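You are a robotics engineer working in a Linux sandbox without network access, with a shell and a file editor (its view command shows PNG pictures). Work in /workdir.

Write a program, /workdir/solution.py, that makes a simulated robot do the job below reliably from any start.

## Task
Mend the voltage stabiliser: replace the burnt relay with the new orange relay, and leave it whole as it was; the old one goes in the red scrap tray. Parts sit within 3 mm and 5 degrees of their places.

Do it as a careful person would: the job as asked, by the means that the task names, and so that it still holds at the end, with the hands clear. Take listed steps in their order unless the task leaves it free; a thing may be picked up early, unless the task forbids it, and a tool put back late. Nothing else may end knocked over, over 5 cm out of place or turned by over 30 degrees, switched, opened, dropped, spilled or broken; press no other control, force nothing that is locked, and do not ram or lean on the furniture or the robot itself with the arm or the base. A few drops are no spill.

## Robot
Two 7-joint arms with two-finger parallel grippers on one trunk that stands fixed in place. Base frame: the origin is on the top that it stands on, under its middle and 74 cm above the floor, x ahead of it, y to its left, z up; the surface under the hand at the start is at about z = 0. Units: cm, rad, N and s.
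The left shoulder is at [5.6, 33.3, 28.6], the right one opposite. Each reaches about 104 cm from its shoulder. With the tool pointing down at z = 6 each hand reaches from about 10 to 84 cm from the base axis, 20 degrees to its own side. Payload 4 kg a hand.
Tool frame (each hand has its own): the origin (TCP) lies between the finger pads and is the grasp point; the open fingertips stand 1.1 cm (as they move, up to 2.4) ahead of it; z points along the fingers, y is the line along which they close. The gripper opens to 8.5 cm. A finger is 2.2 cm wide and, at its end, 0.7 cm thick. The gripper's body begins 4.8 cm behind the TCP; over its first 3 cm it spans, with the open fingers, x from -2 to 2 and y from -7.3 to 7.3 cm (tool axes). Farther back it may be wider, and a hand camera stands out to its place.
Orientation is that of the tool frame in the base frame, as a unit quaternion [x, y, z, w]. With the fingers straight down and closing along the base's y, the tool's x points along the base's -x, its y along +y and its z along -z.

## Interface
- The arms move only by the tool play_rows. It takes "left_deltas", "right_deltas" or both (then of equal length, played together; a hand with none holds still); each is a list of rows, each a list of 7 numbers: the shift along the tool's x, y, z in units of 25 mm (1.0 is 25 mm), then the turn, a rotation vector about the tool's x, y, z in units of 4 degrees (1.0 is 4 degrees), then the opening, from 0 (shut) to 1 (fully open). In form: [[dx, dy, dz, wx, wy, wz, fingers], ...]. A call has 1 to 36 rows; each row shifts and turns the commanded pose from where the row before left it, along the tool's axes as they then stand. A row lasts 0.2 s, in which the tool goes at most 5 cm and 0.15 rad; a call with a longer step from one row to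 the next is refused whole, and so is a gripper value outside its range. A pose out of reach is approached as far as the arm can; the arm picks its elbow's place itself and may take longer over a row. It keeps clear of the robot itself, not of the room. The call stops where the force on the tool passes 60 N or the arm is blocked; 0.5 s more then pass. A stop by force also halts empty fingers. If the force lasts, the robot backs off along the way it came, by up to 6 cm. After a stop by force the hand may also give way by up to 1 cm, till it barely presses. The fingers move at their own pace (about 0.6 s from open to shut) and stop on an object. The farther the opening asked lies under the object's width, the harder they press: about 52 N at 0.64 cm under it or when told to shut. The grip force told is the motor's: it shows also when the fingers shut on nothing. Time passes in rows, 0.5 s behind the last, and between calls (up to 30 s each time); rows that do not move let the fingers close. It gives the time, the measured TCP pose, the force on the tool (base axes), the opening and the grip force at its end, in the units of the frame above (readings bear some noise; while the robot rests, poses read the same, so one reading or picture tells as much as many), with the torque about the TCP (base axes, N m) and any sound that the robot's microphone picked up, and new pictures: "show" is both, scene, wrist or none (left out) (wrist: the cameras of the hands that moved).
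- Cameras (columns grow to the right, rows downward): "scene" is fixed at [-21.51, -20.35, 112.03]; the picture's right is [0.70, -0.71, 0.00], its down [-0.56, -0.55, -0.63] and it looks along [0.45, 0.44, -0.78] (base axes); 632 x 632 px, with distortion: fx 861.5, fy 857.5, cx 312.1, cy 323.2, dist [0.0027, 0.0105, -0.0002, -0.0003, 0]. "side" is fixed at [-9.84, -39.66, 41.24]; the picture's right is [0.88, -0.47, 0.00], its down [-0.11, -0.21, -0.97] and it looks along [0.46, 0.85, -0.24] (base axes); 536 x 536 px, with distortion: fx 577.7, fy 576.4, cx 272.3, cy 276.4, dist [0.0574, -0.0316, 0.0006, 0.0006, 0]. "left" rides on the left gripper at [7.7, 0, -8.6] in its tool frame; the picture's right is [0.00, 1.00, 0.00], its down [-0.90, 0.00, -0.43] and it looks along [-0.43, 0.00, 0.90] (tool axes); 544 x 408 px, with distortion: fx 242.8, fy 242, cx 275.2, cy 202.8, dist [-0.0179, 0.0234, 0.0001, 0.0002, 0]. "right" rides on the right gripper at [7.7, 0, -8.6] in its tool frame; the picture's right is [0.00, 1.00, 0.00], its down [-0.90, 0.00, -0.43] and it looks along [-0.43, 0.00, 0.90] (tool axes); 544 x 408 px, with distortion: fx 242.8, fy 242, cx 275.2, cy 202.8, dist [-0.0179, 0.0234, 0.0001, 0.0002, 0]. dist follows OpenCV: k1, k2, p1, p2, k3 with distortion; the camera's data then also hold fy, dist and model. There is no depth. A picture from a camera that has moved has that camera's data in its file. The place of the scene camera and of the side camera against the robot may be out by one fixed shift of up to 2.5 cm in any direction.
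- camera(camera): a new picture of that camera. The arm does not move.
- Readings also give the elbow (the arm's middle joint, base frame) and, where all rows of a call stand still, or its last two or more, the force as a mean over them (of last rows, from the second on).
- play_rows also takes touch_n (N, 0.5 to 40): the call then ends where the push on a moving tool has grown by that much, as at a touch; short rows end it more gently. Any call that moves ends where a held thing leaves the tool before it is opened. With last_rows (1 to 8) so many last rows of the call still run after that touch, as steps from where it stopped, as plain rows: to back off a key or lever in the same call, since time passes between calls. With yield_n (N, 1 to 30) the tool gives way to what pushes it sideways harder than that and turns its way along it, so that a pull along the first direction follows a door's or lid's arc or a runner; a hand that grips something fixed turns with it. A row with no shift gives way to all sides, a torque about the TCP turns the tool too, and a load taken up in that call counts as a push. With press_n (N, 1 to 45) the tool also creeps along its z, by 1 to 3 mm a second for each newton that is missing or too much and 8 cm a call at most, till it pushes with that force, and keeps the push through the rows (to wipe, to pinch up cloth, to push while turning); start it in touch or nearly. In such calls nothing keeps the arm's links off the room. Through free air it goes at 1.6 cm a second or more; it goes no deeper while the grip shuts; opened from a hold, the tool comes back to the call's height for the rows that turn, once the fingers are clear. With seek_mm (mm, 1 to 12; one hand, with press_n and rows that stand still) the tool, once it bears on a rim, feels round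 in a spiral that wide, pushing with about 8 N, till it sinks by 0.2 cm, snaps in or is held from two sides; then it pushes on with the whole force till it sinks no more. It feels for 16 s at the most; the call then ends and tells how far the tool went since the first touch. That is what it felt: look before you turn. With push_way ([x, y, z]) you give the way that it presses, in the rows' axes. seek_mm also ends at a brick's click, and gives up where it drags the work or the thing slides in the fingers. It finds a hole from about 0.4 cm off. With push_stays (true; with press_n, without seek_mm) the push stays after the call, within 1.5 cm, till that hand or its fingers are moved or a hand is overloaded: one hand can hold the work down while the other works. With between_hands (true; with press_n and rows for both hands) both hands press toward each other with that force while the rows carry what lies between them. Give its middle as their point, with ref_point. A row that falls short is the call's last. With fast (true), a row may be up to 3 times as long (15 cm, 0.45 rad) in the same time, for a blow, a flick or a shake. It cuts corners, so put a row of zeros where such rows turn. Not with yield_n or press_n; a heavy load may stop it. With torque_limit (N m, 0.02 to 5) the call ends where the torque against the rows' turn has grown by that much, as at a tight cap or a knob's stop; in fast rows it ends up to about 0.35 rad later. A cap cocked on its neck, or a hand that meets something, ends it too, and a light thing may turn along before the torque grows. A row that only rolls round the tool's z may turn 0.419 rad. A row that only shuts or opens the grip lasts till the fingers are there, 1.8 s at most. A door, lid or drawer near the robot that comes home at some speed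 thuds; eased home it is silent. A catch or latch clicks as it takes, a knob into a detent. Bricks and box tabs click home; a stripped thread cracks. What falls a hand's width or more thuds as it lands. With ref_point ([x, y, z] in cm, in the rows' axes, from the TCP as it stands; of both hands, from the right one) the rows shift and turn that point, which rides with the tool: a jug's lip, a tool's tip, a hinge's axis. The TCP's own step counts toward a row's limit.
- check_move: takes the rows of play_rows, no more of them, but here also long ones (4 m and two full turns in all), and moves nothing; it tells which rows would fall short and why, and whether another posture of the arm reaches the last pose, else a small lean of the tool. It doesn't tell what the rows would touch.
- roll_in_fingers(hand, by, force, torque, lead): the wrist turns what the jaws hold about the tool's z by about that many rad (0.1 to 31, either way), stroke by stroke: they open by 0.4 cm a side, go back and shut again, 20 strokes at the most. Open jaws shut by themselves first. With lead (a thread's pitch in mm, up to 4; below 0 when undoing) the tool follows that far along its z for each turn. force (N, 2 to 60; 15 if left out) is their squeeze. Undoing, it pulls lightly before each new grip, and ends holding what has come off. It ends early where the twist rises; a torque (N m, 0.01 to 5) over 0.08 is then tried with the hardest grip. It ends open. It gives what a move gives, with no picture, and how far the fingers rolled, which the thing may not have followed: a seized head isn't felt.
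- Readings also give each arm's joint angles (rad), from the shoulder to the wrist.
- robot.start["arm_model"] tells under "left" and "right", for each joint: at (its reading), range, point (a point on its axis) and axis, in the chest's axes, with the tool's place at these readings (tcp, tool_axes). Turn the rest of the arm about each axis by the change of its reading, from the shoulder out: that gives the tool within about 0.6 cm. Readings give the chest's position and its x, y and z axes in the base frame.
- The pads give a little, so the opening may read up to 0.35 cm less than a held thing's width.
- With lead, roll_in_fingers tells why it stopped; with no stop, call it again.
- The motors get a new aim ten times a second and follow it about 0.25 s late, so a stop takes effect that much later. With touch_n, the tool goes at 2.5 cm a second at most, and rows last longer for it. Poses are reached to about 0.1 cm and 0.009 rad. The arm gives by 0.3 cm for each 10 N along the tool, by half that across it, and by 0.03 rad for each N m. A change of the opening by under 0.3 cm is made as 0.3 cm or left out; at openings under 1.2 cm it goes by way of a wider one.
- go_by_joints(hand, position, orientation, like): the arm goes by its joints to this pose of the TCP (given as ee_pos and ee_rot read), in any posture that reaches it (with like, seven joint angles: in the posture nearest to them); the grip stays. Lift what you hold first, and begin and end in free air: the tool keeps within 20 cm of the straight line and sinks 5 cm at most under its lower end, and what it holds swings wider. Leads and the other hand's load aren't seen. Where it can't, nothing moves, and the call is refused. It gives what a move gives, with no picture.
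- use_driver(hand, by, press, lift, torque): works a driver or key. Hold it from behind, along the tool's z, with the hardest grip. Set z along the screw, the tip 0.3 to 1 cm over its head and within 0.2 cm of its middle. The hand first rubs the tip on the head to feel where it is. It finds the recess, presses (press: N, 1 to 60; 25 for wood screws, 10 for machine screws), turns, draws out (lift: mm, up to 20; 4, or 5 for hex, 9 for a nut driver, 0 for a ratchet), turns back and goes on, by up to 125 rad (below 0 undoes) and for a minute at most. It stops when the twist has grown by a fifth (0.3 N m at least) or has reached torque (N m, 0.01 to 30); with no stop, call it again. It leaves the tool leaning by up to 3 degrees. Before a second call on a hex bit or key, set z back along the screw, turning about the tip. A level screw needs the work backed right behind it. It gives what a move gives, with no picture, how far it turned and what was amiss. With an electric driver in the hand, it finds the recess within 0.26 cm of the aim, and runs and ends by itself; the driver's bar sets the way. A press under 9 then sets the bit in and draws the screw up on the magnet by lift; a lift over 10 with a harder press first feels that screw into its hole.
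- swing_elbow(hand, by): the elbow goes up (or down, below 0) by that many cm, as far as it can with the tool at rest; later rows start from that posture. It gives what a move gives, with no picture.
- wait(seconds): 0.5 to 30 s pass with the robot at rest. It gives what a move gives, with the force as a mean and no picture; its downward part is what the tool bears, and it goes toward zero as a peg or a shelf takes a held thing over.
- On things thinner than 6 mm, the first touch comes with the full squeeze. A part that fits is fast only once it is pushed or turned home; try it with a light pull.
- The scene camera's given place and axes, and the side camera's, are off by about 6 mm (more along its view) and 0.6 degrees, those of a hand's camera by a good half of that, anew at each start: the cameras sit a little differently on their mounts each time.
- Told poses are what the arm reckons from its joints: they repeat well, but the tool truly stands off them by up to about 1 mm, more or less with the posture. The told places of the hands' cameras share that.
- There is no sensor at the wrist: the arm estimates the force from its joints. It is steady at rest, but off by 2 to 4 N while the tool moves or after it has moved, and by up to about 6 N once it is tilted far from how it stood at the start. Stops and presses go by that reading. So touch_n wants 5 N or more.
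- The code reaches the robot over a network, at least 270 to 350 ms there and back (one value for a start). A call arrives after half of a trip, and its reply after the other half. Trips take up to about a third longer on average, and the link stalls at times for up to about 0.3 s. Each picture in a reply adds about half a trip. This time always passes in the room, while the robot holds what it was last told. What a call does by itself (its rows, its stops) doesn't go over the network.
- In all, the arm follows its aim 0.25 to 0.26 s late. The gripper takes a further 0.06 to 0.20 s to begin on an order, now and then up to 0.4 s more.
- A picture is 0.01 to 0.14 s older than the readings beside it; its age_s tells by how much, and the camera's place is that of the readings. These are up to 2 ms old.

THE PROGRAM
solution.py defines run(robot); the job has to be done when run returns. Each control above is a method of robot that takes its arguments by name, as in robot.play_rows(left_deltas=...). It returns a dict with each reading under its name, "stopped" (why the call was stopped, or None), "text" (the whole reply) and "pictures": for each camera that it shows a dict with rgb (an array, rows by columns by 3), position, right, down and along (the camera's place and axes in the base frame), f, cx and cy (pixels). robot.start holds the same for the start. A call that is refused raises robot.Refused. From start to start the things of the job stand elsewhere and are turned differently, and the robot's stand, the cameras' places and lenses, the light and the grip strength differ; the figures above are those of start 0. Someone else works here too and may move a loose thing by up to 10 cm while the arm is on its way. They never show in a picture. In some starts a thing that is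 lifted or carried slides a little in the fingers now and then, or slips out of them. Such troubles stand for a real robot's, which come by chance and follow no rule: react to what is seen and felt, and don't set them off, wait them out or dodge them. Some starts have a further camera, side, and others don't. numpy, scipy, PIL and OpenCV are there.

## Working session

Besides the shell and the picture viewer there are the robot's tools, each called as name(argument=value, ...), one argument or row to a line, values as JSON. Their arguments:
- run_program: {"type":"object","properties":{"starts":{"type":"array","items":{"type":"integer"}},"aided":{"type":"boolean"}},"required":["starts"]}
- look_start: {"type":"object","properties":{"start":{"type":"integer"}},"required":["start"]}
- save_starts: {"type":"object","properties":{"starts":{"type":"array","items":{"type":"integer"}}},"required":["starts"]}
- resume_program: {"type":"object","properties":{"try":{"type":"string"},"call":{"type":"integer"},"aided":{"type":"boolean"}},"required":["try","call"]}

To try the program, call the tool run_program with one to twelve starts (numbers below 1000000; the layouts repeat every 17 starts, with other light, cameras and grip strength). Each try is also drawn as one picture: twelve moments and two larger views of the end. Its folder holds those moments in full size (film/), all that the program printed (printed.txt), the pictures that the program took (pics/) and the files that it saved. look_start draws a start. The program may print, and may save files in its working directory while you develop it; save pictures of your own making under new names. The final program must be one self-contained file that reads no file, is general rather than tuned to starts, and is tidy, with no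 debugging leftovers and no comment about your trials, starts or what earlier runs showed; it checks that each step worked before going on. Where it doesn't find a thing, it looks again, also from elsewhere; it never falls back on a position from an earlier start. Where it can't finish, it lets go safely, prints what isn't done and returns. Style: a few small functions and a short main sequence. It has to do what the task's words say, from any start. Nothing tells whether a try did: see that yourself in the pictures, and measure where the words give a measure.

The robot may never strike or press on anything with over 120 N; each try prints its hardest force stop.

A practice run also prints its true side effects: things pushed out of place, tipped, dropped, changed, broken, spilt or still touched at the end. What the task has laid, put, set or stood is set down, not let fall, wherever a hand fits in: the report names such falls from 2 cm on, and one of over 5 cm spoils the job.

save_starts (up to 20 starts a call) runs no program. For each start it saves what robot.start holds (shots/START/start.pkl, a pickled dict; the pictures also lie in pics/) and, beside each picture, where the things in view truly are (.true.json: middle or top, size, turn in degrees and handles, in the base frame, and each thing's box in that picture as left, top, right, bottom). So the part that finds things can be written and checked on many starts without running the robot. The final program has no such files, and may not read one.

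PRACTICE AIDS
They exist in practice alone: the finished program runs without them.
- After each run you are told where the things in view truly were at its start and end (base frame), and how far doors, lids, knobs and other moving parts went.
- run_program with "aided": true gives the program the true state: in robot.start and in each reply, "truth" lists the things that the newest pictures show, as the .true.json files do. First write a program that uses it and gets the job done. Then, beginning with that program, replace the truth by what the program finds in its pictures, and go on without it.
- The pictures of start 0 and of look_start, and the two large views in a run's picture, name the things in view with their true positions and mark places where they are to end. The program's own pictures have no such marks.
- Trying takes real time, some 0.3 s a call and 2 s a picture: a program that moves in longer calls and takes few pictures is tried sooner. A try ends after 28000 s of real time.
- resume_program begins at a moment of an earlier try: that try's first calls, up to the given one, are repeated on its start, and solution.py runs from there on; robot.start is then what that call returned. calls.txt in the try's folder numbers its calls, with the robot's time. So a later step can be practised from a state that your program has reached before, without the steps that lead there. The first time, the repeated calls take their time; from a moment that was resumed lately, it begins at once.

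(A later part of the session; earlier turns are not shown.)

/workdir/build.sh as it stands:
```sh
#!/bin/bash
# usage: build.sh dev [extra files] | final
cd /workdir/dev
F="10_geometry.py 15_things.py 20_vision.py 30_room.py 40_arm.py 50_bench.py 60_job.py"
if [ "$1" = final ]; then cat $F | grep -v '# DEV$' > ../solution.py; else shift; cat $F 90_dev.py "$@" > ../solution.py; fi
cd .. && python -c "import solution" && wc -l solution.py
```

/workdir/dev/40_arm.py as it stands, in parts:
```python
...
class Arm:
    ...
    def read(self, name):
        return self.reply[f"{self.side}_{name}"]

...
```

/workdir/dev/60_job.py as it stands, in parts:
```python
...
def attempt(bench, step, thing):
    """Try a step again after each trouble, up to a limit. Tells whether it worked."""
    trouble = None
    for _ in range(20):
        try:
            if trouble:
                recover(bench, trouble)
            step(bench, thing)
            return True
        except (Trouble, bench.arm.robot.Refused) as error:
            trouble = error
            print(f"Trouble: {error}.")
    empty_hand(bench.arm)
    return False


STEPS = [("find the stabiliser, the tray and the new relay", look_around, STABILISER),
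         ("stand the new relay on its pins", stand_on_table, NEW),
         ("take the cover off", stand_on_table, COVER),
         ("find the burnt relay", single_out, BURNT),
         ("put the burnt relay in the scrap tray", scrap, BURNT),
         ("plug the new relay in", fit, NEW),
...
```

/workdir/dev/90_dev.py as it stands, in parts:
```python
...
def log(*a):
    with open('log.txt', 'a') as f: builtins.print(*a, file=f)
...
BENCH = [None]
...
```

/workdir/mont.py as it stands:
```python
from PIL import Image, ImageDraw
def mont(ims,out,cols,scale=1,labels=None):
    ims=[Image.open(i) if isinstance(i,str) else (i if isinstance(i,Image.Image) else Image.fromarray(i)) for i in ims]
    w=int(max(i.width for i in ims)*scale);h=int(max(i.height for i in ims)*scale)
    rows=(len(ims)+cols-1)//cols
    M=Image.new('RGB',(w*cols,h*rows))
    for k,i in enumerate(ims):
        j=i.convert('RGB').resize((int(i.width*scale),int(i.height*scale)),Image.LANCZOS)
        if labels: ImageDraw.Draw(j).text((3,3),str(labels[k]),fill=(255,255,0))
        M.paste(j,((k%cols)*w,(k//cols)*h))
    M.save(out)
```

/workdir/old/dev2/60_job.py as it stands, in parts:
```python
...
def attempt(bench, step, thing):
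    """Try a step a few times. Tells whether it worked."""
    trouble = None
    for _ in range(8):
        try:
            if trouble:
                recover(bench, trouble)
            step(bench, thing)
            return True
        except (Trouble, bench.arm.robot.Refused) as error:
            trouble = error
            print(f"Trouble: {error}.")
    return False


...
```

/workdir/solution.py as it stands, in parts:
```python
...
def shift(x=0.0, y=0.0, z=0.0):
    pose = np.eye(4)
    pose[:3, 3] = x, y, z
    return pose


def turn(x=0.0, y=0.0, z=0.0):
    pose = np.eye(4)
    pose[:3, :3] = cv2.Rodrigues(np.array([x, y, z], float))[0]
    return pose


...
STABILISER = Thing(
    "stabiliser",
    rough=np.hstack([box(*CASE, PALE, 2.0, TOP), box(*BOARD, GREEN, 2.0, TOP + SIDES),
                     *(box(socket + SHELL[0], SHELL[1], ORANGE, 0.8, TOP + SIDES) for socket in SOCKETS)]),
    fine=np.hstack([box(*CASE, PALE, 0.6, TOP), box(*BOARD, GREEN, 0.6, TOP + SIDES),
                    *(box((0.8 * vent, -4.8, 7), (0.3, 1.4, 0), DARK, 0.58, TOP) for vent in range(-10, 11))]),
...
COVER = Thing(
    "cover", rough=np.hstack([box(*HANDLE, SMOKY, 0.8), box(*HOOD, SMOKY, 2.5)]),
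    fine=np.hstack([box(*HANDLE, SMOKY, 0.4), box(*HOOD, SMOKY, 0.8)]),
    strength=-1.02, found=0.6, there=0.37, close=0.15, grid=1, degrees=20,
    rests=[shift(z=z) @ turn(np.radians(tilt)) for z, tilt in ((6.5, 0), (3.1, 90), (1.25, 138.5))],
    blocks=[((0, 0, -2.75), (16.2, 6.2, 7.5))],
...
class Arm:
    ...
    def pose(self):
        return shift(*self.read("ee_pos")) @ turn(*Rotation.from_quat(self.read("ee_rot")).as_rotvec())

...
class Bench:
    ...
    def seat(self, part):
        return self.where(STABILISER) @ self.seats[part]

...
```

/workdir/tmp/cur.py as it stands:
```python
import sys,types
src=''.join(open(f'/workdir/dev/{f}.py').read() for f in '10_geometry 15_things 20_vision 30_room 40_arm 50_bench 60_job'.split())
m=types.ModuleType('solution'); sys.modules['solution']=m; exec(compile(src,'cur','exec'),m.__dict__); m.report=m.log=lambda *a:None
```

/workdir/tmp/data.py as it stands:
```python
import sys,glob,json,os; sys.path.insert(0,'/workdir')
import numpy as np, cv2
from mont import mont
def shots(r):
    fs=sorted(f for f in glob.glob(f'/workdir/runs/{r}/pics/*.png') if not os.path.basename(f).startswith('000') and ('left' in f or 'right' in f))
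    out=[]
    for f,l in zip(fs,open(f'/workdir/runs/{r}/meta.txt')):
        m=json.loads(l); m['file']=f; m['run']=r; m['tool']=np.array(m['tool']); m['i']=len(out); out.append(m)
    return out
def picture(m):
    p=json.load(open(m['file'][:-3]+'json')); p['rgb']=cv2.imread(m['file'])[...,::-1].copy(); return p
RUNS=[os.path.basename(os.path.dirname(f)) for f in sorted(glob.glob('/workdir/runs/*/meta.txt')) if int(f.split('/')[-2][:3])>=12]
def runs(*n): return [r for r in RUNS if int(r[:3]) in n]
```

```bash
cd /workdir/tmp && python - <<'E'
s=open('data.py').read()
s=s.replace("    out=[]\n","    out=[]\n    if not glob.glob(f'/workdir/runs/{r}/pics/000*'): fs=fs[-len(open(f'/workdir/runs/{r}/meta.txt').readlines()):]\n")
open('data.py','w').write(s)
E
OMP_NUM_THREADS=1 timeout 570 python loc.py 59 60
```

```text
059 #9 n t159: | g 0.40 13.5/149 -> 0.34 12.9/8 | g 0.39 11.1/133 -> 0.38 12.2/28 | g 0.38 19.8/136 -> 0.45 21.5/96 (32s)
059 #18 n t159: | g 0.58 0.9/156 -> 0.68 0.1/159* | g 0.41 13.6/149 | g 0.40 20.0/139 -> 0.45 20.2/12 (18s)
059 #27 n t159: | g 0.58 0.4/154 -> 0.66 0.1/159* | g 0.44 4.5/98 -> 0.33 3.7/99 | g 0.37 6.7/87 (22s)
059 #36 n t159: | g 0.62 0.6/151 -> 0.62 0.1/162* | g 0.46 4.6/98 -> 0.40 4.7/0 | g 0.40 7.2/88 (21s)
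059 #45 n t159: | g 0.62 0.6/150 -> 0.62 0.1/162* | g 0.40 3.5/137 -> 0.39 5.1/149 | g 0.39 8.0/87 (21s)
059 #54 n t159: | g 0.62 0.5/151 -> 0.59 0.7/151 | g 0.42 3.5/136 -> 0.39 5.2/116 | g 0.36 17.1/92 -> 0.39 19.0/135 (26s)
059 #63 n t159: | g 0.62 0.5/150 -> 0.59 0.4/153 | g 0.41 12.2/160 -> 0.32 12.8/16 | g 0.41 3.5/136 -> 0.41 4.9/2 (34s)
059 #72 n t159: | g 0.60 0.5/151 -> 0.54 1.0/176 | g 0.42 3.5/136 -> 0.41 3.8/79 | g 0.41 7.8/86 (22s)
059 #81 n t159: | g 0.62 0.5/150 -> 0.58 2.0/156 | g 0.42 3.4/136 -> 0.40 7.2/150 | g 0.41 2.2/142 -> 0.54 1.7/84 (31s)
059 #90 S t159: | g 0.42 1.7/138 | g 0.39 41.5/138 -> 0.38 43.4/108 | g 0.38 41.9/0 -> 0.32 44.8/90 (33s)
059 #101 n t159: | g 0.62 0.4/151 | g 0.42 4.5/99 | g 0.35 1.9/133 (10s)
059 #110 n t159: | g 0.61 0.5/150 | g 0.45 4.6/98 -> 0.37 1.1/43 | g 0.38 12.4/155 -> 0.35 13.3/160 (23s)
059 #119 S t159: | g 0.37 20.7/90 | g 0.35 40.5/90 | g 0.33 15.0/138 -> 0.29 10.8/138 (34s)
059 #130 n t159: | g 0.58 0.5/154 -> 0.71 0.1/160* | g 0.46 8.7/90 | g 0.42 3.5/136 -> 0.38 5.4/138 (22s)
060 #9 n t159: | g 0.41 11.2/143 -> 0.34 10.6/84 | g 0.39 1.4/93 -> 0.52 1.0/153 | g 0.39 19.8/137 -> 0.34 20.1/72 (29s)
060 #19 n t180: | g 0.47 0.8/92 -> 0.61 2.4/104* | g 0.44 7.6/92 -> 0.36 8.2/96 | g 0.37 0.9/91 -> 0.51 2.2/109 (29s)
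060 #28 n t180: | g 0.52 0.8/92 -> 0.57 0.1/178 | g 0.44 7.3/92 -> 0.26 6.9/101 | g 0.43 6.2/131 -> 0.35 7.7/126 (27s)
060 #37 S t180: | g 0.44 1.5/138 -> 0.43 2.5/127 | g 0.43 44.0/138 | g 0.40 41.3/0 -> 0.34 44.3/90 (29s)
060 #48 n t180: | g 0.52 0.8/92 | g 0.43 6.2/131 | g 0.41 14.0/95 -> 0.33 15.9/8 (18s)
060 #57 n t180: | g 0.50 0.8/92 | g 0.40 7.7/3 | g 0.39 14.0/93 -> 0.36 11.5/77 (13s)
060 #66 S t180: | g 0.52 1.3/138 -> 0.51 0.4/132 | g 0.38 2.8/0 -> 0.43 1.9/138 | g 0.36 6.4/138 -> 0.54 8.0/122 (38s)
060 #77 n t180: | g 0.47 3.0/92 -> 0.43 4.9/100 | g 0.42 6.2/131 -> 0.31 5.2/90 | g 0.39 7.7/2 -> 0.31 6.5/32 (25s)
060 #86 n t180: | g 0.47 0.3/134 -> 0.53 0.8/169 | g 0.43 0.8/83 -> 0.35 3.6/0 | g 0.42 2.8/93 -> 0.52 1.5/107 (26s)
060 #95 S t180: | g 0.45 46.7/138 -> 0.30 48.7/6 | g 0.42 41.1/0 -> 0.42 44.8/97 | g 0.40 47.8/90 (31s)
060 #106 n t180: | g 0.43 0.7/83 -> 0.59 1.4/135 | g 0.40 2.8/93 -> 0.56 2.7/0 | g 0.40 2.9/122 -> 0.56 2.7/0 (24s)
060 #115 n t180: | g 0.44 16.5/93 -> 0.21 16.3/86 | g 0.44 2.5/93 -> 0.68 0.6/170* | g 0.43 13.9/93 -> 0.25 8.8/82 (24s)
060 #124 S t180: | g 0.56 1.3/138 -> 0.44 2.2/108 | g 0.46 44.8/90 -> 0.27 42.1/90 | g 0.43 4.5/138 -> 0.46 2.4/87 (43s)
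060 #135 n t180: | g 0.42 3.6/135 -> 0.51 1.4/135 | g 0.42 2.8/93 -> 0.49 1.5/105 | g 0.41 3.2/6 -> 0.43 1.2/90 (27s)
```

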